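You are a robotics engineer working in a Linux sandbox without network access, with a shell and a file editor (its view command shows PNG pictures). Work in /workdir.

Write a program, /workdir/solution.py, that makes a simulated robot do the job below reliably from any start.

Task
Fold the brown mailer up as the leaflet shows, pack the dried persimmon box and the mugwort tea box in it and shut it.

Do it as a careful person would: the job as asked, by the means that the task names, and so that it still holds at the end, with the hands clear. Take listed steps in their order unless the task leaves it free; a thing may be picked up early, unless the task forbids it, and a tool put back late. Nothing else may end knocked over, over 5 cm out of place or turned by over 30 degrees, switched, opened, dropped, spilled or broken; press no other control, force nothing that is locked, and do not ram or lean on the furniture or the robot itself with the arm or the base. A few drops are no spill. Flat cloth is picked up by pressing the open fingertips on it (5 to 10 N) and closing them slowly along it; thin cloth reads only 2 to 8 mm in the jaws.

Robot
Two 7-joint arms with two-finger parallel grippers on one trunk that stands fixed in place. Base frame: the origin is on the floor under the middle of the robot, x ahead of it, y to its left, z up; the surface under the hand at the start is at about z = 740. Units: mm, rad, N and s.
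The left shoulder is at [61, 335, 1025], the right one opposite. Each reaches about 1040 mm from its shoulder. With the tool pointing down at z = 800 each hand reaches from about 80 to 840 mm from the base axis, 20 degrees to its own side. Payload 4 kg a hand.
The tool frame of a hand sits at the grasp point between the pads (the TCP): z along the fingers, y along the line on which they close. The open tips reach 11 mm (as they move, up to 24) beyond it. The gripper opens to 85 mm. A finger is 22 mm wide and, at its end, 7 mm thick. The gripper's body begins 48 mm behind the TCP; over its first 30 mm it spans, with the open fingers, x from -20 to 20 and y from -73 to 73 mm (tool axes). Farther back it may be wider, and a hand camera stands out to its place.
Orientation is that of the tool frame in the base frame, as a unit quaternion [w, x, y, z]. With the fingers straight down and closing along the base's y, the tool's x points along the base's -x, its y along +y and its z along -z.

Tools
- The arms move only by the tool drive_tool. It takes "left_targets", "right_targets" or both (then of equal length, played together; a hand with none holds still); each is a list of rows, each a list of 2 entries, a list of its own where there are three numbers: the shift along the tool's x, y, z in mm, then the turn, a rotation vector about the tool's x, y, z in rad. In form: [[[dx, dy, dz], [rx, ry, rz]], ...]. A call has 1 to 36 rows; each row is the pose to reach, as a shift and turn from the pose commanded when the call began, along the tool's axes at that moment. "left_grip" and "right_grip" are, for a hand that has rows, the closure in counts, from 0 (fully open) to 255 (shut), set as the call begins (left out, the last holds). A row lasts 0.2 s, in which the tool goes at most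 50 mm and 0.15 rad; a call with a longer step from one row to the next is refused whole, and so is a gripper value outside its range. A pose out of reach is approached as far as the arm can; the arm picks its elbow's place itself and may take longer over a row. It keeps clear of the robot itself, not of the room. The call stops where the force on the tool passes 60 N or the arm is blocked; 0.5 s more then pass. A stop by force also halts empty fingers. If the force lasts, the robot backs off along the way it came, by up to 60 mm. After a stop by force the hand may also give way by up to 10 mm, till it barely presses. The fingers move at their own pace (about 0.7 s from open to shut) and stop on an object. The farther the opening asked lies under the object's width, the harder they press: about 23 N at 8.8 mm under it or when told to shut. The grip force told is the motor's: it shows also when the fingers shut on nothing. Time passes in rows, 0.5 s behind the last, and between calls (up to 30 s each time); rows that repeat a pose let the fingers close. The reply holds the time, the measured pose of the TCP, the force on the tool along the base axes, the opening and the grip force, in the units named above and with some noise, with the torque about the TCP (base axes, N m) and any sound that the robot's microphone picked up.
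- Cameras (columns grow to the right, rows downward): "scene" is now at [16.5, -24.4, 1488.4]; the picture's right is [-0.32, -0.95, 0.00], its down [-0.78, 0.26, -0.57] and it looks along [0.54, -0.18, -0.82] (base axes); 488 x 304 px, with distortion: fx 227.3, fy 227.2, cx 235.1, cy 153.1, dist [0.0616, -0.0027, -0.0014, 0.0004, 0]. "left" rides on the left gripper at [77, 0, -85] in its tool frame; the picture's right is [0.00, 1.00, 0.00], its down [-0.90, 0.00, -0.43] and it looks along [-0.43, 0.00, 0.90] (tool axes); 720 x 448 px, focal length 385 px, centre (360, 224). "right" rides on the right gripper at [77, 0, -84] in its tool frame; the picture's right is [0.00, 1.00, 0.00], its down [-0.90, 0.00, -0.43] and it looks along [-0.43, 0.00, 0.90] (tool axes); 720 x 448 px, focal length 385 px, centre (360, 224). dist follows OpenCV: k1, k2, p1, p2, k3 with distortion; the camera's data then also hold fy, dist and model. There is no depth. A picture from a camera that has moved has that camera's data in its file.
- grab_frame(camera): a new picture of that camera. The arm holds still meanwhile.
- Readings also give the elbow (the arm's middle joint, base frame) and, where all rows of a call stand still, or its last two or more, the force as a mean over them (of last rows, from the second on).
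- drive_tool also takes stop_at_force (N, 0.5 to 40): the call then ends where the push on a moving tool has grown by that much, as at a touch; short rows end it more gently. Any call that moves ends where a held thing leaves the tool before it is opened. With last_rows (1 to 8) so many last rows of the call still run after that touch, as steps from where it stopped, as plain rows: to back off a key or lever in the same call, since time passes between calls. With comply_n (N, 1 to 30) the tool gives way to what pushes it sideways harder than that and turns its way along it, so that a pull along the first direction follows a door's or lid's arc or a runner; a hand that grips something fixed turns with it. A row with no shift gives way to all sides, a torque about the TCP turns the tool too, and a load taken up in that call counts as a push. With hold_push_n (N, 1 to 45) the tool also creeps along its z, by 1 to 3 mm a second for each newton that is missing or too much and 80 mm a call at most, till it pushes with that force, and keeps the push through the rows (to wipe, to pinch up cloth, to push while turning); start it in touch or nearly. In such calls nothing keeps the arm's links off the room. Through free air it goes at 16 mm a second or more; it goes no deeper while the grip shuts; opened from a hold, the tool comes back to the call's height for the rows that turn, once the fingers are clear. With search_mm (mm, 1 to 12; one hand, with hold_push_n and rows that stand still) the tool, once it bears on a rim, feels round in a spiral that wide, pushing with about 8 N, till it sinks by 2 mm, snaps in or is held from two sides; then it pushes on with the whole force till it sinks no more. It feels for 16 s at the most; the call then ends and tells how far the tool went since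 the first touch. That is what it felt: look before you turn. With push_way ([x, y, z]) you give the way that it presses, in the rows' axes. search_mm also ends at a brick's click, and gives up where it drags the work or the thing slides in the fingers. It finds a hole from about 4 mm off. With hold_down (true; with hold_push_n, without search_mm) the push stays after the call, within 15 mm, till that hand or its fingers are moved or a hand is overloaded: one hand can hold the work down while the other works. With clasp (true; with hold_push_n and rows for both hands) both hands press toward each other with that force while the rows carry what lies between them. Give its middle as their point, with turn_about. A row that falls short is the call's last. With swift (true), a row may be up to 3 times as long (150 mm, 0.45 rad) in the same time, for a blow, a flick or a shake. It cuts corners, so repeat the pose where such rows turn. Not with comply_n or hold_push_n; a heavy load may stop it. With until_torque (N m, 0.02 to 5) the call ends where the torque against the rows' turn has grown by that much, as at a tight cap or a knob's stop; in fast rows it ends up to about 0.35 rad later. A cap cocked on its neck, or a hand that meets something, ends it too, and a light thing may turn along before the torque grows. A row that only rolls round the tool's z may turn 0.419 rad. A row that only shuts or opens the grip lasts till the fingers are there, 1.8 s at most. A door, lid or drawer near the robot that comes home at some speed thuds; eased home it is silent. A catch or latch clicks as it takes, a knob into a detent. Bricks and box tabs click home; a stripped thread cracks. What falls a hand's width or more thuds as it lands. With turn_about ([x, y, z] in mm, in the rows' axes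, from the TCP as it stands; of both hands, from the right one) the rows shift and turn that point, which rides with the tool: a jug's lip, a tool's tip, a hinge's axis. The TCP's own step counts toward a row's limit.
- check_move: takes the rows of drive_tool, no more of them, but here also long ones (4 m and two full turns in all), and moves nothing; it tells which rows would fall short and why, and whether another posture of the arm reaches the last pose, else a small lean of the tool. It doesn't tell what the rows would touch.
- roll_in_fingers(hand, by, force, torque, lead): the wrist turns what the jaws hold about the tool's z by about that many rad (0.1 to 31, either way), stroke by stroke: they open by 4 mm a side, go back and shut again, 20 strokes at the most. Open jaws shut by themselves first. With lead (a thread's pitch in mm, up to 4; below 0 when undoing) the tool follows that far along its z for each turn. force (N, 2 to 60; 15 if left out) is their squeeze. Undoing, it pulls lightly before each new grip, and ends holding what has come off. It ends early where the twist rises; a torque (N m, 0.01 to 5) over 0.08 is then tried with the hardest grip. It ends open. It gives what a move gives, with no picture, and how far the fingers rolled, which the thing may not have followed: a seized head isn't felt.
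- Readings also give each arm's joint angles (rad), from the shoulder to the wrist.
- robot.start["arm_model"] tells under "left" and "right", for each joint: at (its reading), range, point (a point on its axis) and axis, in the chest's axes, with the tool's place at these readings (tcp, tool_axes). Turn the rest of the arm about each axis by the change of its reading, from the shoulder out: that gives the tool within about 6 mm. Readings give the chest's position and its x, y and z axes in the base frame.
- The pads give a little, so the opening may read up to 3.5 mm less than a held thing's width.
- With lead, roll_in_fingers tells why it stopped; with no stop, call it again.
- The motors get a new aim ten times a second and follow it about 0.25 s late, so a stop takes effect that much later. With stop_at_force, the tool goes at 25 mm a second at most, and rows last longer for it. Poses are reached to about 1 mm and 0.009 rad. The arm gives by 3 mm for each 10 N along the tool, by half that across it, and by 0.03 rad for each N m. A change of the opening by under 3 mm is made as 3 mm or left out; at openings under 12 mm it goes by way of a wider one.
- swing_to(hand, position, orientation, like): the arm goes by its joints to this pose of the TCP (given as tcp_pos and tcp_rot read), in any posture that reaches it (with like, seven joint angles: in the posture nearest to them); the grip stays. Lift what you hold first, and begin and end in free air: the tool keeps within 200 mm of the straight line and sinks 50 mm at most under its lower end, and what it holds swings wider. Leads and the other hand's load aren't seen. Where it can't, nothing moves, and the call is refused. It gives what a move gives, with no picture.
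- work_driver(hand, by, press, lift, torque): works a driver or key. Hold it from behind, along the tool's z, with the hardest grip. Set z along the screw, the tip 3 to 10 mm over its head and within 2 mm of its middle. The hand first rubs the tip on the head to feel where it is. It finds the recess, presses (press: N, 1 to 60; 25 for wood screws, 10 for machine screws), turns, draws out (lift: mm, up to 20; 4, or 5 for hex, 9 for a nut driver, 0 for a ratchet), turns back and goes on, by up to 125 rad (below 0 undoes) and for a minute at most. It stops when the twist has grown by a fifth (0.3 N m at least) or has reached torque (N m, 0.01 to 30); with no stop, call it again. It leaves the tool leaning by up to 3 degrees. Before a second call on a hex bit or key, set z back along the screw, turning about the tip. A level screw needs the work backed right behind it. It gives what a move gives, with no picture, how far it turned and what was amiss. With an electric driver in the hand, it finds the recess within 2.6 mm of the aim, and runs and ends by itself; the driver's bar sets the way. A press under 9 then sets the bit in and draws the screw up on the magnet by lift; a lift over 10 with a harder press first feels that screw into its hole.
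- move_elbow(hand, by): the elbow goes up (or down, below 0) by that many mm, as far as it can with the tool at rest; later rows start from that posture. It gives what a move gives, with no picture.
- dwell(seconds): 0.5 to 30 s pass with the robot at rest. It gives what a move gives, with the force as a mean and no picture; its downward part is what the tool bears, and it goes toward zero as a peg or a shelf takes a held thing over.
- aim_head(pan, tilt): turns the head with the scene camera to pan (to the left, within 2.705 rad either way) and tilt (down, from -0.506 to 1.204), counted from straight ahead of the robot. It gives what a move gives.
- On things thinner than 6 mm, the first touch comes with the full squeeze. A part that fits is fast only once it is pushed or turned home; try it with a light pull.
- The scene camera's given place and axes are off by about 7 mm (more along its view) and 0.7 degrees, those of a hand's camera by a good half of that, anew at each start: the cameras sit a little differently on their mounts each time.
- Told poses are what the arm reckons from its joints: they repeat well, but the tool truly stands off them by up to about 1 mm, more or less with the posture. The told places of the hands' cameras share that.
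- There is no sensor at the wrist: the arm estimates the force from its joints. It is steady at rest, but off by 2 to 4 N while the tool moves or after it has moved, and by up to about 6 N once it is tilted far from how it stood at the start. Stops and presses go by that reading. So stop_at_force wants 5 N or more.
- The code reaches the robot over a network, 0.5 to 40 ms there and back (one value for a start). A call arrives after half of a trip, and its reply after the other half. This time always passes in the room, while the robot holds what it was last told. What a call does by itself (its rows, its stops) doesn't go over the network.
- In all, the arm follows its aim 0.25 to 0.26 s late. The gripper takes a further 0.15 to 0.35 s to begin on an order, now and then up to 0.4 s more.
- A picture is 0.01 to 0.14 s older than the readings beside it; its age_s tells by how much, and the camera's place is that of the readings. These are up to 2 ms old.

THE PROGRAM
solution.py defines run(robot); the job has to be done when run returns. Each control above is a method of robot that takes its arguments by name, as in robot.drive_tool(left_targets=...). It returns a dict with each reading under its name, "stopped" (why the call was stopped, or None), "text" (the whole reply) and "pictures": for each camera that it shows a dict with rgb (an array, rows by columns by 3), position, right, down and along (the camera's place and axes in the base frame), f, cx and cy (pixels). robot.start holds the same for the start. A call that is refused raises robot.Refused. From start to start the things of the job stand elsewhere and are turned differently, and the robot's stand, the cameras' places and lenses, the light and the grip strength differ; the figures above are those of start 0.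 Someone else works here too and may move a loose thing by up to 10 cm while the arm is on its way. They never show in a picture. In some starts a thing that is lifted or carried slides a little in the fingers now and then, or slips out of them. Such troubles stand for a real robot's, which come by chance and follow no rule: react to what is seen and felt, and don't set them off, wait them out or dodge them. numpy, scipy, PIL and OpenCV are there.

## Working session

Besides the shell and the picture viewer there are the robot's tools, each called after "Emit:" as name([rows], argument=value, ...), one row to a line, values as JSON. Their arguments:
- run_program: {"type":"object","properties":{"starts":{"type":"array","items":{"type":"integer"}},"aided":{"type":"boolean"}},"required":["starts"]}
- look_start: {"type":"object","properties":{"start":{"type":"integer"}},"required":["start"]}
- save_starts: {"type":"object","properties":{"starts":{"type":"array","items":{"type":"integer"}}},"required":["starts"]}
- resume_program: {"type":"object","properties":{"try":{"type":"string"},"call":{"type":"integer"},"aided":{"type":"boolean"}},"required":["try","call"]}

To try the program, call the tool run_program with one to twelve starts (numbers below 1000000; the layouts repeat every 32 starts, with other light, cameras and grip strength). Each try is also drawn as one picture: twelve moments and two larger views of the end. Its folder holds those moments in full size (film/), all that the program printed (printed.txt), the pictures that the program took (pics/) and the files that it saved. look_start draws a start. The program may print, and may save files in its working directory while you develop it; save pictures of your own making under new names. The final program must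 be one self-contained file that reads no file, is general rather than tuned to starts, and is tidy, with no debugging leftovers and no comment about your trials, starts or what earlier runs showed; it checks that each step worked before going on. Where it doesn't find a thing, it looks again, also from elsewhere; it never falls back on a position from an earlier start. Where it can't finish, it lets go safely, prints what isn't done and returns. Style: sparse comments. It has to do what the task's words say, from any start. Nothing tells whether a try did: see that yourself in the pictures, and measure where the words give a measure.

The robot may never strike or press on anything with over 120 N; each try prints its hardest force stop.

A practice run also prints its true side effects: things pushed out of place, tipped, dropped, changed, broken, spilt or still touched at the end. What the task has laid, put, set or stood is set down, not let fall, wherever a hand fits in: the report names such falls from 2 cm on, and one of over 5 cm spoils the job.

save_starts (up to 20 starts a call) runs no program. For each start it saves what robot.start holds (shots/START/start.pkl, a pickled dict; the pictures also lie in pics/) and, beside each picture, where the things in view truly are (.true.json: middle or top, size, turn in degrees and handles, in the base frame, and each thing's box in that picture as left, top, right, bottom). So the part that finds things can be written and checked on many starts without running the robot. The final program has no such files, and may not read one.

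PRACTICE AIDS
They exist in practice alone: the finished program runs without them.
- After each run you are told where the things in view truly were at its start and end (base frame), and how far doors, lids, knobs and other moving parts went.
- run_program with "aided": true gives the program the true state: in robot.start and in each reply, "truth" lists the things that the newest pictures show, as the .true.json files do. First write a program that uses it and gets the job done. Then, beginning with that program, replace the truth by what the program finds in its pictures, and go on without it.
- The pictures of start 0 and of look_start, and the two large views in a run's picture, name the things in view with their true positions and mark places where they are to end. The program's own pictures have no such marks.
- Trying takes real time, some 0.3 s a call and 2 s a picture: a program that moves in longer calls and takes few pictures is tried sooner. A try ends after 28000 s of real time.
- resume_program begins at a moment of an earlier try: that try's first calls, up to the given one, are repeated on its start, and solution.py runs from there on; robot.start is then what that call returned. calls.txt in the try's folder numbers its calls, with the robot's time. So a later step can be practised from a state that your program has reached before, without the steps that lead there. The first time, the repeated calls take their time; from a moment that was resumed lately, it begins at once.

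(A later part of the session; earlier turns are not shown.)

```bash
cd /workdir && sed -n '595,652p;1020,1120p' solution.py; python3 - <<'E'
from PIL import Image
import glob
fs=['193_right','200_right','207_right','216_right','238_left','250_left','252_left','254_left','270_left','273_left','282_left','284_left']
W=Image.new('RGB',(4*480,3*299))
for i,f in enumerate(fs):
    W.paste(Image.open(f'runs/072_start229/pics/{f}.png').convert('RGB').resize((480,299)),((i%4)*480,(i//4)*299))
W.save('tmp/r229.png')
E
ls runs/072_start229/film; grep -c . runs/072_start2{23,24,25,26,27,28,29,30,31,32,33,34}/calls.txt; grep grab_frame runs/072_start229/calls.txt | tr '\n' ';'
```

```text
        return self.eyes.box

    def steps(self):
        """What is to be done, what does it, and what tells that it is done."""
        def shows(side, folds, shares=SHARES):
            return partial(self.look, side, folds, shares)

        wings = {('wing', side): (2, 3) for side in HAND}
        yield 'find the things', self.survey, lambda: self.goal is not None
        yield "bring the blank to the table's edge", self.square_up, self.squared
        yield 'raise the back wall', self.raise_back, shows(RIGHT, {'back': (76, 6), 'lid': (-7, 3)} | wings)
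        yield 'raise the front wall', self.raise_front, shows(RIGHT, {'front': (77, 6)})
        for side in (RIGHT, LEFT):
            ears = {('front ear', side): (89, 4), ('back ear', side): (89, 4)}
            yield f'fold the {HAND[side]} ears in', partial(self.fold_ears, side), shows(side, walls(63, 65, 5) | ears)
        for side in (LEFT, RIGHT):
            wall = f'the {HAND[side]} wall'
            yield f'raise {wall}', partial(self.raise_side, side), shows(side, side_wall(side, 39, 3, 19, 5))
            yield f'crease {wall}', partial(self.crease_side, side), shows(side, side_wall(side, 52, 52, 20, 6))
            yield f'lock {wall}', partial(self.roll_side, side), partial(self.locked, side)
        for item in (PERSIMMONS, TEA):
            yield f'pack the {item.name}', partial(self.pack, item), partial(self.packed, item)
        yield 'fold the tuck flap', self.fold_tuck, shows(RIGHT, {'back': (91, 2), 'tuck': (80, 5)})
        for side in (RIGHT, LEFT):
            yield f'fold the {HAND[side]} wing', partial(self.fold_wing, side), shows(side, {('wing', side): (96, 4)})
        yield 'shut the lid', self.shut_lid, shows(LEFT, {'lid': (89, 3), 'tuck': (91, 1)}, (0, 0.25, 0.5, 0.7, 0.85))
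        yield 'press the lid home', self.press_lid, self.lid_flush

    def attempt(self, action, done, tries=4):
        for n in range(tries):
            try:
                if n:
                    self.clear()
                    if done():
                        return
                action()
                if done():
                    return
                trouble = Failed('the pictures do not show it done')
            except Failed as failure:
                trouble = failure
        raise trouble

    def clear(self):
        """Sets down what is carried, lets go of everything and takes both hands out of the way."""
        arms, holder = self.arms, self.held and self.held.side
        for side in sorted(HAND, key=lambda side: side == holder):
            with suppress(Failed):
                if side == holder:
                    self.release()
                elif arms.read(side, 'grip_force') > 10 and arms.grips(side, 1, 70):
                    if arms.grips(side, 15, 70):
                        arms.go(side, arms.shifted(side, (0, 0, -90)), step=5, touch=6)
                    arms.grip(side, arms.read(side, 'opening') + 10)
            with suppress(Failed):
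                arms.go(side, arms.backed(side, 40), step=15)
            self.withdraw(side)

    def locked(self, side):
        upright = self.look(-side, walls(89, 89, 2) | side_wall(side, 89.6, 93, 87, 1), SHARES)
        return upright and self.tabs_home(side)

    # ------------------------------------------------------------ packing

    def draw_near(self, side, item):
        """Slides a small box toward the robot with the fingertips on its top."""
        x, y, _ = self.places[item].origin

        def at(x, z):
            R = attitude(side, 270, lean=np.interp(x, (690, 830), (0, 28)))
            return Frame(x, y, 0).low_tip((0, 0, item.height + z), R)

        self.arms.go(side, at(700, 50), at(x, 15), opening=0)
        self.arms.go(side, *(at(x - way, -5) for way in (0, 30, 60, 90)), step=7)
        self.lift_off(side)
        self.places[item] = Frame(x - 90, y, 0)

    def dislodge(self, side, item):
        """Pushes a small box that leans on a side wall off it, toward its lower end."""
        x, y, _ = self.box.local(self.places[item].origin)
        start, end = (150, 60) if abs(y) < FLOOR_Y else (50, 140)

        def at(y, z):
            return self.box.tip((np.clip(x, -25, 10), side * y, z), attitude(side, 270))

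        self.places[item] = Frame(*self.box.point((x, side * 190, 0))[:2], 0)
        self.arms.go(side, at(220, 150), at(start, 150), at(start, 110), opening=0)
        if not self.arms.go(side, at(start, 69), step=5, touch=8):
            self.arms.go(side, at(end, 69), step=5, touch=12)
        self.lift_off(side, 70)

    def approach(self, side, item):
        """Brings the open jaws over a small box and follows it till it lies still."""
        arms, near = self.arms, False
        for _ in range(10):
            was = self.places[item]
            if all(abs(self.box.local(was.origin)[:2]) < (FLOOR_X + 20, FLOOR_Y - 5 + item.length / 2)):
                self.dislodge(side, item)
                break
            if near:
                arms.go(side, was.tip((0, 0, 40), attitude(side, 270), item.width), opening=76)
            else:
                x, y, _ = was.origin
                arms.go(side, Frame(min(x, 700), y, 0).tip((0, -side * 10, 170), attitude(side, 270)), opening=76)
            place, share = self.eyes.spot(self.eyes.view(HAND[side]), item)
            if place is None and not near:
                place = self.find(item, side)
            sure = share > SURE
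            if place:
                place = self.places[item] = Frame(*place.origin[:2], side * ((side * place.yaw + 145) % 180 - 145))
                if self.side_of(place) != side:
                    break
                if sure and np.linalg.norm(place.origin[:2] - SHOULDER * (1, side)) > REACH:
                    self.draw_near(side, item)
                    sure = False
                if near and sure and max(apart(was, place)) < 4:
                    return place
            near = sure
        raise Failed(f'the {item.name} cannot be got at')

    def pack(self, item):
        side = self.side_of(self.places[item])
        self.hold(-side, self.hold_wall)
        place = self.approach(side, item)
        arms, box, R, z = self.arms, self.box, attitude(side, 270), max(5.0, 12.5 - item.level)

        def at(x, y, height):
            return box.tip((x, side * y, z + height), R, item.width)

        if arms.go(side, place.tip((0, 0, z), R, item.width), step=10, touch=10):
            raise Failed(f'the fingers came down on the {item.name}')
        arms.grip(side, 0)
        if not arms.grips(side, item.width - 5, item.width + 3):
            raise Failed(f'the fingers missed the {item.name}')
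        arms.go(side, arms.shifted(side, (0, 0, 15)), step=10, carrying=True)
        x, y, _ = box.local(place.origin)
        arms.go(side, at(max(x - 30, 20), max(side * y - 30, 225), 15), at(20, 225, 15), at(-8, 195, 20), at(-8, 178, 76),
                at(-8, 10, 76), at(2, 10, 60), at(2, 10, item.level + 15), step=30, carrying=True)
        arms.go(side, at(2, 10, item.level - 1), step=5)
        arms.go(side, arms.goal[side], opening=item.width + 4, rest=2)
        arms.go(side, at(2, 10, 60), at(-10, 25, 95), step=20)

    def packed(self, item):
        """Looks from above whether a small box lies down in the mailer."""
        side = self.side_of(self.places[item])
        self.arms.go(side, self.box.tip((-18, side * 15, 170), attitude(side, 270)))
        view = self.eyes.view(HAND[side])
        self.arms.go(side, self.box.tip((-30, side * 160, 170), attitude(side, 270, 15)))
        self.look(side)
        place, _ = self.eyes.spot(view, item, item.level)
        inside = place and all(abs(self.box.local(place.origin)[:2]) < (30, 45))
        if inside and self.eyes.summit(view, item, place) < item.level + item.height + 18:
            return True
        self.places[item] = place or self.places[item]
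        return False

    # ------------------------------------------------------------ shutting

    def fold_tuck(self):
00_0s.png
01_36s.png
02_75s.png
03_99s.png
04_129s.png
05_197s.png
06_248s.png
07_351s.png
08_436s.png
09_550s.png
10_759s.png
11_842s.png
runs/072_start223/calls.txt:335
runs/072_start224/calls.txt:325
runs/072_start225/calls.txt:321
runs/072_start226/calls.txt:316
runs/072_start227/calls.txt:349
runs/072_start228/calls.txt:321
runs/072_start229/calls.txt:356
runs/072_start230/calls.txt:328
runs/072_start231/calls.txt:319
runs/072_start232/calls.txt:329
runs/072_start233/calls.txt:330
runs/072_start234/calls.txt:316
1 0.1 s grab_frame;5 29.5 s grab_frame;6 29.7 s grab_frame;8 36.2 s grab_frame;9 36.3 s grab_frame;11 40.5 s grab_frame;12 40.6 s grab_frame;19 59.9 s grab_frame;25 67.6 s grab_frame;31 75.4 s grab_frame;55 132.0 s grab_frame;60 142.1 s grab_frame;68 172.9 s grab_frame;82 204.8 s grab_frame;90 223.8 s grab_frame;104 257.1 s grab_frame;111 269.2 s grab_frame;117 283.1 s grab_frame;127 305.3 s grab_frame;137 332.6 s grab_frame;159 376.5 s grab_frame;166 388.8 s grab_frame;172 403.6 s grab_frame;180 428.6 s grab_frame;200 471.3 s grab_frame;211 501.8 s grab_frame;213 505.7 s grab_frame;215 507.1 s grab_frame;230 535.5 s grab_frame;233 539.9 s grab_frame;241 555.1 s grab_frame;243 559.2 s grab_frame;245 560.5 s grab_frame;254 575.2 s grab_frame;257 579.6 s grab_frame;268 609.1 s grab_frame;270 613.2 s grab_frame;272 614.7 s grab_frame;281 629.0 s grab_frame;284 633.4 s grab_frame;294 659.6 s grab_frame;304 682.7 s grab_frame;315 713.3 s grab_frame;325 736.6 s grab_frame;345 787.5 s grab_frame;353 833.5 s grab_frame;355 838.0 s grab_frame;
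```

View /workdir/tmp/r229.png

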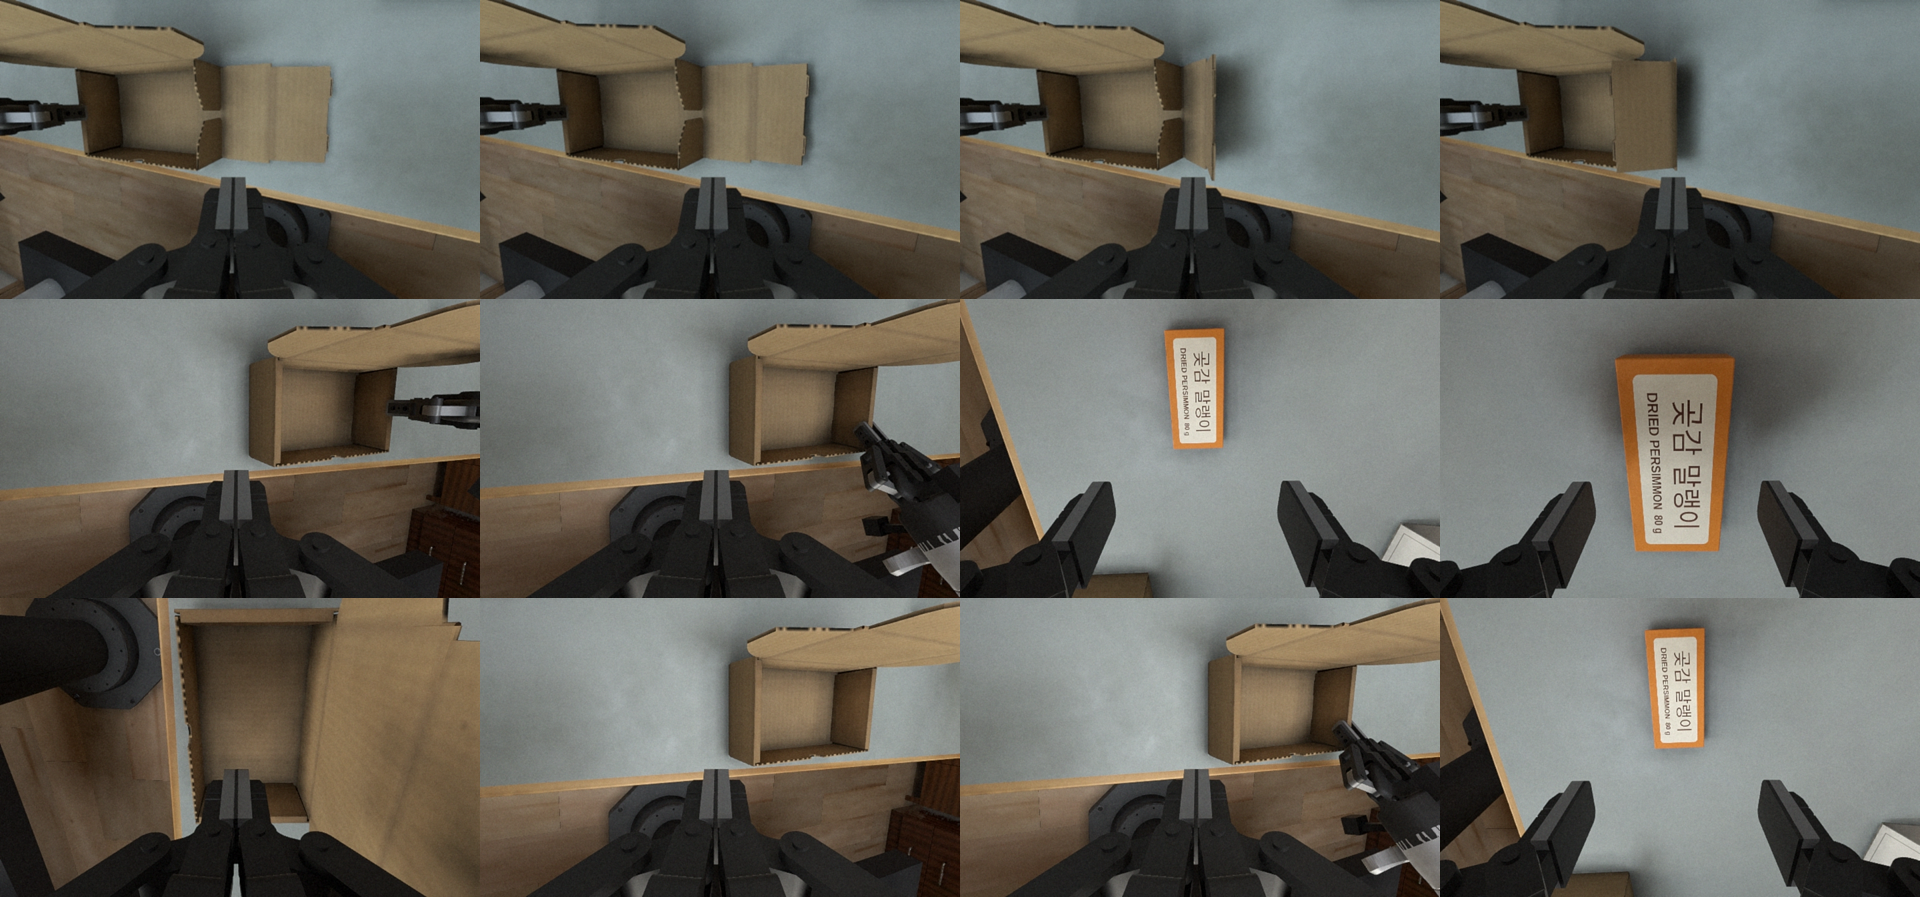

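```bash
cd /workdir && cat > solution.py <<'E'
def run(robot):
    print(robot.start.get("stopped"))
    print(robot.start.get("text"))
E
sed -n '160,182p' runs/072_start227/calls.txt; ls runs/072_start227/pics | grep png | tr '\n' ' '
```

```text
160 358.9 s drive_tool
161 360.6 s drive_tool
162 366.2 s drive_tool
163 368.6 s drive_tool
164 370.2 s drive_tool
165 370.2 s grab_frame
166 374.2 s drive_tool
167 375.4 s drive_tool
168 382.5 s swing_to
169 384.2 s drive_tool
170 384.9 s drive_tool
171 390.2 s drive_tool
172 391.5 s drive_tool
173 392.6 s drive_tool
174 398.7 s swing_to
175 401.9 s drive_tool
176 401.9 s grab_frame
177 412.3 s drive_tool
178 413.2 s drive_tool
179 415.5 s drive_tool
180 416.2 s drive_tool
181 416.2 s grab_frame
182 418.6 s drive_tool
000_left.png 000_right.png 000_scene.png 001_scene.png 006_left.png 007_right.png 010_left.png 011_right.png 013_right.png 014_left.png 024_right.png 055_right.png 061_right.png 073_right.png 090_right.png 100_left.png 116_left.png 124_left.png 131_left.png 143_left.png 155_left.png 185_right.png 192_right.png 199_right.png 211_right.png 217_right.png 224_right.png 231_right.png 240_right.png 262_left.png 274_left.png 277_left.png 279_left.png 288_left.png 291_left.png 303_right.png 305_right.png 307_right.png 317_right.png 320_right.png 331_right.png 341_right.png 353_left.png 364_left.png 385_left.png 394_left.png 396_left.png 
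```

Emit:
resume_program(try="072_start229", call=218)

```text
start 229: the program ran to its end; ended at 512 s after 0 calls; force stops 0; side effects: parcel right side is still touched; parcel right inner is still touched; picture: runs/073_start229/film.png
truly, at the start (base frame, mm): brown mailer middle [561.0, 10.0, 741.0], turned -129.0 degrees; dried persimmon box middle [649.0, 379.0, 750.0], turned -88.0 degrees; brown mailer inside top [564.0, 7.0, 743.0], turned -129.0 degrees; mugwort tea box middle [677.0, -316.0, 749.0], turned -91.0 degrees; brown mailer right inner wall middle [436.0, -145.0, 741.0], turned to 0.0 degrees (shut 90.0, open 0.0); brown mailer right back ear middle [555.0, -141.0, 741.0], turned to 0.0 degrees (shut 90.0, open 0.0); brown mailer right wall top middle [458.0, -118.0, 741.0], turned to -0.0 degrees (shut 90.0, open 0.0); brown mailer left front ear middle [568.0, 160.0, 741.0], turned to -0.0 degrees (shut 90.0, open 0.0); brown mailer right outer wall middle [480.0, -91.0, 741.0], turned to -0.0 degrees (shut 90.0, open 0.0); brown mailer right lid wing middle [632.0, -189.0, 741.0], turned to 0.0 degrees (shut 90.0, open 0.0); brown mailer left wall top middle [665.0, 138.0, 741.0], turned to 0.0 degrees (shut 90.0, open 0.0); brown mailer left inner wall middle [687.0, 165.0, 741.0], turned to 0.0 degrees (shut 90.0, open 0.0); brown mailer right front ear middle [416.0, -28.0, 741.0], turned to -0.0 degrees (shut 90.0, open 0.0); brown mailer front wall middle [491.0, 66.0, 741.0], turned to 0.0 degrees (shut 90.0, open 0.0); brown mailer left outer wall middle [643.0, 111.0, 741.0], turned to -0.0 degrees (shut 90.0, open 0.0); brown mailer back wall middle [632.0, -47.0, 741.0], turned to -0.0 degrees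 (shut 90.0, open 0.0)
truly, at the end (base frame, mm): brown mailer middle [518.0, -3.0, 742.0], turned -87.0 degrees; dried persimmon box middle [648.0, 379.0, 750.0], turned -88.0 degrees; brown mailer inside top [522.0, -2.0, 743.0], turned -87.0 degrees; mugwort tea box middle [677.0, -316.0, 749.0], turned -91.0 degrees; brown mailer right front ear middle [490.0, -99.0, 772.0], turned to 89.5 degrees (shut 90.0, open 0.0); brown mailer right wall top middle [523.0, -97.0, 804.0], turned to 93.1 degrees (shut 90.0, open 0.0); brown mailer right outer wall middle [523.0, -101.0, 773.0], turned to 89.7 degrees (shut 90.0, open 0.0); brown mailer right inner wall middle [523.0, -94.0, 773.0], turned to 87.3 degrees (shut 90.0, open 0.0); brown mailer front wall middle [459.0, -6.0, 773.0], turned to 89.4 degrees (shut 90.0, open 0.0); brown mailer right lid wing middle [585.0, -109.0, 863.0], turned to 2.1 degrees (shut 90.0, open 0.0); brown mailer back wall middle [577.0, 1.0, 773.0], turned to 89.3 degrees (shut 90.0, open 0.0); brown mailer lid middle [579.0, 1.0, 862.0], turned to -0.9 degrees (shut 90.0, open 0.0); brown mailer left front ear middle [480.0, 91.0, 772.0], turned to 89.5 degrees (shut 90.0, open 0.0); brown mailer left inner wall middle [513.0, 89.0, 773.0], turned to 86.4 degrees (shut 90.0, open 0.0); brown mailer left wall top middle [513.0, 93.0, 804.0], turned to 92.9 degrees (shut 90.0, open 0.0); brown mailer tuck flap middle [582.0, 1.0, 947.0], turned to 0.1 degrees (shut 90.0, open 0.0)
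truly, parts that move: brown mailer right inner wall turns from 90 (shut) to 0 (open) degrees: 0 at the start, 0 to 109 on the way, 87.3 at the end; brown mailer right back ear turns from 90 (shut) to 0 (open) degrees: 0 at the start, -0.4 to 156.7 on the way, 89.5 at the end; brown mailer right wall top turns from 90 (shut) to 0 (open) degrees: -0 at the start, -0.1 to 98.9 on the way, 93.1 at the end; brown mailer left front ear turns from 90 (shut) to 0 (open) degrees: -0 at the start, -0.1 to 151 on the way, 89.5 at the end; brown mailer right outer wall turns from 90 (shut) to 0 (open) degrees: -0 at the start, -0.1 to 90.4 on the way, 89.7 at the end; brown mailer right lid wing turns from 90 (shut) to 0 (open) degrees: 0 at the start, -10 to 73.7 on the way, 2.1 at the end; brown mailer left wall top turns from 90 (shut) to 0 (open) degrees: 0 at the start, 0 to 98.5 on the way, 92.9 at the end; brown mailer left inner wall turns from 90 (shut) to 0 (open) degrees: 0 at the start, 0 to 109.8 on the way, 86.4 at the end
None
time: 511.8
left_tcp_pos: [649.4, 381.8, 787.0]
left_tcp_rot: [0.001, 0.698, 0.716, 0.001]
left_ft_force: [-0.2, -0.1, -0.5]
left_wrist_torque: [-0.03, -0.09, -0.15]
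left_opening: 55.2
left_grip_force: 0.2
left_joint angles: [0.113, 0.944, 0.405, 1.279, -0.391, 0.995, -1.243]
left_elbow: [401.0, 297.1, 1269.9]
right_tcp_pos: [483.7, -100.0, 810.1]
right_tcp_rot: [0.358, -0.027, 0.933, 0.01]
right_ft_force: [-0.2, 0.2, -0.7]
right_wrist_torque: [0.24, 0.06, 0.03]
right_opening: 9.6
right_grip_force: 22.9
right_joint angles: [0.311, 0.819, -0.665, 2.306, 2.091, 1.023, 0.517]
right_elbow: [352.1, -243.2, 1315.1]
left joints allow a turn about the tool's z of: [5.061, -2.094]
chest position: [0.0, 0.0, 1024.8]
chest axes: [[1.0, 0.0, 0.0], [0.0, 1.0, 0.0], [0.0, 0.0, 1.0]]
head pan, tilt: [-0.086, 1.019]
```

Emit:
resume_program(try="072_start229", call=217)

```text
start 229: the program ran to its end; ended at 511 s after 0 calls; force stops 0; side effects: parcel right side is still touched; parcel right inner is still touched; parcel persimmons is still touched; picture: runs/074_start229/film.png
truly, at the start (base frame, mm): brown mailer middle [561.0, 10.0, 741.0], turned -129.0 degrees; dried persimmon box middle [649.0, 379.0, 750.0], turned -88.0 degrees; brown mailer inside top [564.0, 7.0, 743.0], turned -129.0 degrees; mugwort tea box middle [677.0, -316.0, 749.0], turned -91.0 degrees; brown mailer right inner wall middle [436.0, -145.0, 741.0], turned to 0.0 degrees (shut 90.0, open 0.0); brown mailer right back ear middle [555.0, -141.0, 741.0], turned to 0.0 degrees (shut 90.0, open 0.0); brown mailer right wall top middle [458.0, -118.0, 741.0], turned to -0.0 degrees (shut 90.0, open 0.0); brown mailer left front ear middle [568.0, 160.0, 741.0], turned to -0.0 degrees (shut 90.0, open 0.0); brown mailer right outer wall middle [480.0, -91.0, 741.0], turned to -0.0 degrees (shut 90.0, open 0.0); brown mailer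 right lid wing middle [632.0, -189.0, 741.0], turned to 0.0 degrees (shut 90.0, open 0.0); brown mailer left wall top middle [665.0, 138.0, 741.0], turned to 0.0 degrees (shut 90.0, open 0.0); brown mailer left inner wall middle [687.0, 165.0, 741.0], turned to 0.0 degrees (shut 90.0, open 0.0); brown mailer right front ear middle [416.0, -28.0, 741.0], turned to -0.0 degrees (shut 90.0, open 0.0); brown mailer front wall middle [491.0, 66.0, 741.0], turned to 0.0 degrees (shut 90.0, open 0.0); brown mailer left outer wall middle [643.0, 111.0, 741.0], turned to -0.0 degrees (shut 90.0, open 0.0); brown mailer back wall middle [632.0, -47.0, 741.0], turned to -0.0 degrees (shut 90.0, open 0.0)
truly, at the end (base frame, mm): brown mailer middle [518.0, -3.0, 742.0], turned -87.0 degrees; dried persimmon box middle [649.0, 379.0, 750.0], turned -88.0 degrees; brown mailer inside top [522.0, -2.0, 743.0], turned -87.0 degrees; mugwort tea box middle [677.0, -316.0, 749.0], turned -91.0 degrees; brown mailer right front ear middle [490.0, -99.0, 772.0], turned to 89.5 degrees (shut 90.0, open 0.0); brown mailer right wall top middle [523.0, -98.0, 804.0], turned to 93.1 degrees (shut 90.0, open 0.0); brown mailer right outer wall middle [523.0, -101.0, 773.0], turned to 89.7 degrees (shut 90.0, open 0.0); brown mailer right inner wall middle [523.0, -94.0, 773.0], turned to 87.3 degrees (shut 90.0, open 0.0); brown mailer front wall middle [459.0, -6.0, 773.0], turned to 89.3 degrees (shut 90.0, open 0.0); brown mailer right lid wing middle [585.0, -109.0, 863.0], turned to 2.1 degrees (shut 90.0, open 0.0); brown mailer back wall middle [577.0, 1.0, 773.0], turned to 89.3 degrees (shut 90.0, open 0.0); brown mailer lid middle [579.0, 1.0, 862.0], turned to -0.9 degrees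 (shut 90.0, open 0.0); brown mailer left front ear middle [480.0, 91.0, 772.0], turned to 89.5 degrees (shut 90.0, open 0.0); brown mailer left inner wall middle [513.0, 89.0, 773.0], turned to 86.4 degrees (shut 90.0, open 0.0); brown mailer left wall top middle [513.0, 93.0, 804.0], turned to 92.9 degrees (shut 90.0, open 0.0); brown mailer tuck flap middle [582.0, 1.0, 947.0], turned to 0.1 degrees (shut 90.0, open 0.0)
truly, parts that move: brown mailer right inner wall turns from 90 (shut) to 0 (open) degrees: 0 at the start, 0 to 109 on the way, 87.3 at the end; brown mailer right back ear turns from 90 (shut) to 0 (open) degrees: 0 at the start, -0.4 to 156.7 on the way, 89.5 at the end; brown mailer right wall top turns from 90 (shut) to 0 (open) degrees: -0 at the start, -0.1 to 98.9 on the way, 93.1 at the end; brown mailer left front ear turns from 90 (shut) to 0 (open) degrees: -0 at the start, -0.1 to 151 on the way, 89.5 at the end; brown mailer right outer wall turns from 90 (shut) to 0 (open) degrees: -0 at the start, -0.1 to 90.4 on the way, 89.7 at the end; brown mailer right lid wing turns from 90 (shut) to 0 (open) degrees: 0 at the start, -10 to 73.7 on the way, 2.1 at the end; brown mailer left wall top turns from 90 (shut) to 0 (open) degrees: 0 at the start, 0 to 98.5 on the way, 92.9 at the end; brown mailer left inner wall turns from 90 (shut) to 0 (open) degrees: 0 at the start, 0 to 109.8 on the way, 86.4 at the end
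None
time: 510.9
left_tcp_pos: [649.6, 381.5, 771.5]
left_tcp_rot: [0.001, 0.698, 0.716, 0.001]
left_ft_force: [0.7, -0.6, 3.2]
left_mean force: [0.75, -0.61, 3.16]
left_wrist_torque: [0.06, 0.01, -0.06]
left_opening: 54.8
left_grip_force: 22.5
left_joint angles: [0.112, 0.967, 0.398, 1.286, -0.4, 0.965, -1.237]
left_elbow: [406.1, 296.9, 1261.8]
right_tcp_pos: [483.6, -99.9, 810.4]
right_tcp_rot: [0.359, -0.027, 0.933, 0.01]
right_ft_force: [-0.1, 0.1, -0.7]
right_mean force: [-0.17, 0.09, -0.71]
right_wrist_torque: [0.26, 0.07, 0.03]
right_opening: 9.6
right_grip_force: 22.6
right_joint angles: [0.311, 0.819, -0.665, 2.306, 2.091, 1.023, 0.517]
right_elbow: [352.0, -242.9, 1315.0]
left joints allow a turn about the tool's z of: [5.236, -2.094]
chest position: [0.0, 0.0, 1024.8]
chest axes: [[1.0, 0.0, 0.0], [0.0, 1.0, 0.0], [0.0, 0.0, 1.0]]
head pan, tilt: [-0.086, 1.019]
```

Emit:
resume_program(try="072_start229", call=219)

```text
start 229: the program ran to its end; ended at 513 s after 0 calls; force stops 0; side effects: parcel right side is still touched; parcel right inner is still touched; picture: runs/075_start229/film.png
truly, at the start (base frame, mm): brown mailer middle [561.0, 10.0, 741.0], turned -129.0 degrees; dried persimmon box middle [649.0, 379.0, 750.0], turned -88.0 degrees; brown mailer inside top [564.0, 7.0, 743.0], turned -129.0 degrees; mugwort tea box middle [677.0, -316.0, 749.0], turned -91.0 degrees; brown mailer right inner wall middle [436.0, -145.0, 741.0], turned to 0.0 degrees (shut 90.0, open 0.0); brown mailer right back ear middle [555.0, -141.0, 741.0], turned to 0.0 degrees (shut 90.0, open 0.0); brown mailer right wall top middle [458.0, -118.0, 741.0], turned to -0.0 degrees (shut 90.0, open 0.0); brown mailer left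 front ear middle [568.0, 160.0, 741.0], turned to -0.0 degrees (shut 90.0, open 0.0); brown mailer right outer wall middle [480.0, -91.0, 741.0], turned to -0.0 degrees (shut 90.0, open 0.0); brown mailer right lid wing middle [632.0, -189.0, 741.0], turned to 0.0 degrees (shut 90.0, open 0.0); brown mailer left wall top middle [665.0, 138.0, 741.0], turned to 0.0 degrees (shut 90.0, open 0.0); brown mailer left inner wall middle [687.0, 165.0, 741.0], turned to 0.0 degrees (shut 90.0, open 0.0); brown mailer right front ear middle [416.0, -28.0, 741.0], turned to -0.0 degrees (shut 90.0, open 0.0); brown mailer front wall middle [491.0, 66.0, 741.0], turned to 0.0 degrees (shut 90.0, open 0.0); brown mailer left outer wall middle [643.0, 111.0, 741.0], turned to -0.0 degrees (shut 90.0, open 0.0); brown mailer back wall middle [632.0, -47.0, 741.0], turned to -0.0 degrees (shut 90.0, open 0.0)
truly, at the end (base frame, mm): brown mailer middle [518.0, -2.0, 742.0], turned -87.0 degrees; dried persimmon box middle [648.0, 379.0, 750.0], turned -88.0 degrees; brown mailer inside top [522.0, -2.0, 743.0], turned -87.0 degrees; mugwort tea box middle [677.0, -316.0, 749.0], turned -91.0 degrees; brown mailer right front ear middle [490.0, -99.0, 772.0], turned to 89.5 degrees (shut 90.0, open 0.0); brown mailer right wall top middle [523.0, -97.0, 804.0], turned to 93.1 degrees (shut 90.0, open 0.0); brown mailer right outer wall middle [523.0, -101.0, 773.0], turned to 89.7 degrees (shut 90.0, open 0.0); brown mailer right inner wall middle [523.0, -94.0, 773.0], turned to 87.3 degrees (shut 90.0, open 0.0); brown mailer front wall middle [459.0, -6.0, 773.0], turned to 89.4 degrees (shut 90.0, open 0.0); brown mailer right lid wing middle [585.0, -109.0, 863.0], turned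 to 2.1 degrees (shut 90.0, open 0.0); brown mailer back wall middle [577.0, 1.0, 773.0], turned to 89.3 degrees (shut 90.0, open 0.0); brown mailer lid middle [579.0, 1.0, 862.0], turned to -0.9 degrees (shut 90.0, open 0.0); brown mailer left inner wall middle [513.0, 89.0, 773.0], turned to 86.4 degrees (shut 90.0, open 0.0); brown mailer left wall top middle [513.0, 93.0, 804.0], turned to 92.9 degrees (shut 90.0, open 0.0); brown mailer tuck flap middle [581.0, 1.0, 947.0], turned to 0.1 degrees (shut 90.0, open 0.0); brown mailer left outer wall middle [512.0, 96.0, 773.0], turned to 89.6 degrees (shut 90.0, open 0.0)
truly, parts that move: brown mailer right inner wall turns from 90 (shut) to 0 (open) degrees: 0 at the start, 0 to 87.3 on the way, 87.3 at the end; brown mailer right back ear turns from 90 (shut) to 0 (open) degrees: 0 at the start, 0 to 0 on the way, 0 at the end; brown mailer right wall top turns from 90 (shut) to 0 (open) degrees: -0 at the start, -0 to 93.1 on the way, 93.1 at the end; brown mailer left front ear turns from 90 (shut) to 0 (open) degrees: -0 at the start, -0 to -0 on the way, -0 at the end; brown mailer right outer wall turns from 90 (shut) to 0 (open) degrees: -0 at the start, -0 to 89.7 on the way, 89.7 at the end; brown mailer right lid wing turns from 90 (shut) to 0 (open) degrees: 0 at the start, 0 to 2.1 on the way, 2.1 at the end; brown mailer left wall top turns from 90 (shut) to 0 (open) degrees: 0 at the start, 0 to 92.9 on the way, 92.9 at the end; brown mailer left inner wall turns from 90 (shut) to 0 (open) degrees: 0 at the start, 0 to 86.4 on the way, 86.4 at the end
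stopped in row 1 (left hand): the held thing left the tool; the commanded pose is now the measured one
time: 512.5
left_tcp_pos: [641.4, 373.7, 786.8]
left_tcp_rot: [0.001, 0.695, 0.719, -0.001]
left_ft_force: [0.8, -0.8, -0.6]
left_wrist_torque: [0.06, 0.04, -0.08]
left_opening: 35.5
left_grip_force: 1.0
left_joint angles: [0.131, 0.927, 0.407, 1.319, -0.394, 0.974, -1.253]
left_elbow: [396.0, 291.1, 1274.9]
right_tcp_pos: [483.7, -100.0, 810.1]
right_tcp_rot: [0.358, -0.027, 0.933, 0.01]
right_ft_force: [-0.5, 0.3, -0.7]
right_wrist_torque: [0.27, 0.07, 0.06]
right_opening: 9.6
right_grip_force: 22.9
right_joint angles: [0.311, 0.819, -0.665, 2.306, 2.091, 1.023, 0.517]
right_elbow: [352.1, -244.2, 1315.1]
left joints allow a turn about the tool's z of: [5.236, -2.094]
chest position: [0.0, 0.0, 1024.8]
chest axes: [[1.0, 0.0, 0.0], [0.0, 1.0, 0.0], [0.0, 0.0, 1.0]]
head pan, tilt: [-0.086, 1.019]
stopped in row 1 (left hand): the held thing left the tool; the commanded pose is now the measured one
```

```bash
cd /workdir && cp tmp/final_v2.py solution.py && cmp solution.py tmp/final_v2.py && echo restored; sed -n '161,186p' solution.py; python3 - <<'E'
from PIL import Image
fs=['185_right','192_right','199_right','211_right','217_right','224_right','231_right','240_right']
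W=Image.new('RGB',(4*480,2*299))
for i,f in enumerate(fs):
    W.paste(Image.open(f'runs/072_start227/pics/{f}.png').convert('RGB').resize((480,299)),((i%4)*480,(i//4)*299))
W.save('tmp/r227.png')
E
```

```text
restored
    def move(self, ways, step=45.0, opening=None, rest=0, touch=None, carrying=False):
        """Plays a list of poses for each hand, at most step mm a row; tells whether a touch of that force ended it."""
        rows = {side: r + r[-1:] * rest for side, r in self.rows(ways, step).items()}
        aims = {side: rows.get(side, [self.goal[side]]) for side in HAND}
        call = {f'{HAND[side]}_grip': counts(mm) for side, mm in (opening or {}).items()}
        if touch:
            call['stop_at_force'] = touch
        for side in rows:
            p0, R0 = self.goal[side]
            call[f'{HAND[side]}_targets'] = [[((p - p0) @ R0).tolist(), rotvec(R0.T @ R).tolist()]
                                             for p, R in rows[side][:MOST_ROWS]]
        self.call(self.robot.drive_tool, **call)
        stopped, text = self.reply['stopped'], self.reply['text']
        short = 'out of reach' in text or 'short by' in text
        for side in HAND:
            self.goal[side] = self.pose(side) if stopped or (short and side in rows) else aims[side][:MOST_ROWS][-1]
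        if stopped and 'left the tool' in stopped and not carrying:
            # Card that springs out from between the jaws ends a call too.
            done = int(re.search(r'row (\d+)', stopped)[1]) - 1
            return self.move({side: way[min(done, len(way) - 1):] for side, way in aims.items()}, step, touch=touch)
        if short or (stopped and not touch):
            raise Failed(f'a move was stopped ({stopped})' if stopped else 'a pose is out of reach')
        if not stopped and max(map(len, rows.values())) > MOST_ROWS:
            return self.move({side: way[MOST_ROWS:] for side, way in rows.items()}, step, touch=touch, carrying=carrying)
        return bool(stopped)
```

View /workdir/tmp/r227.png

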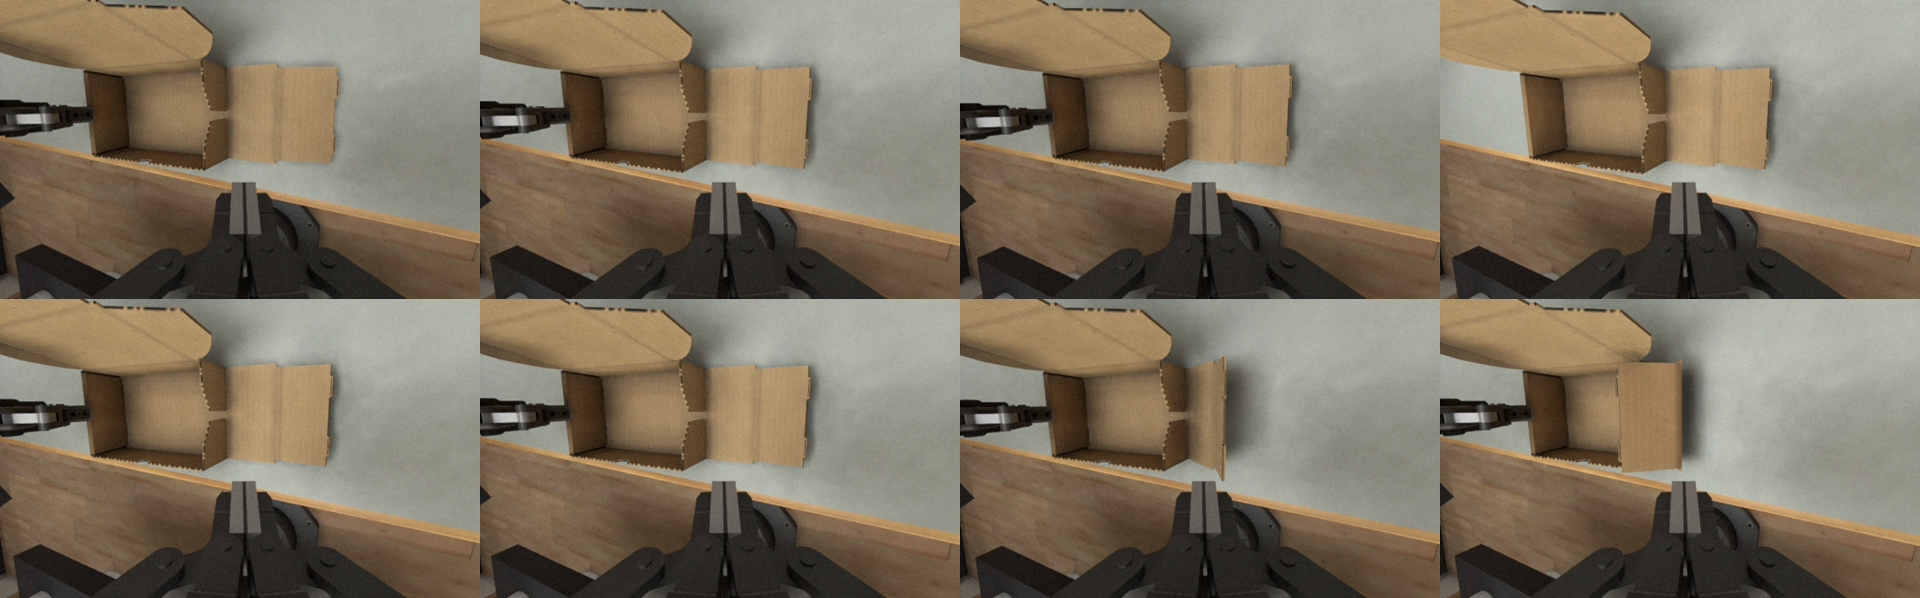

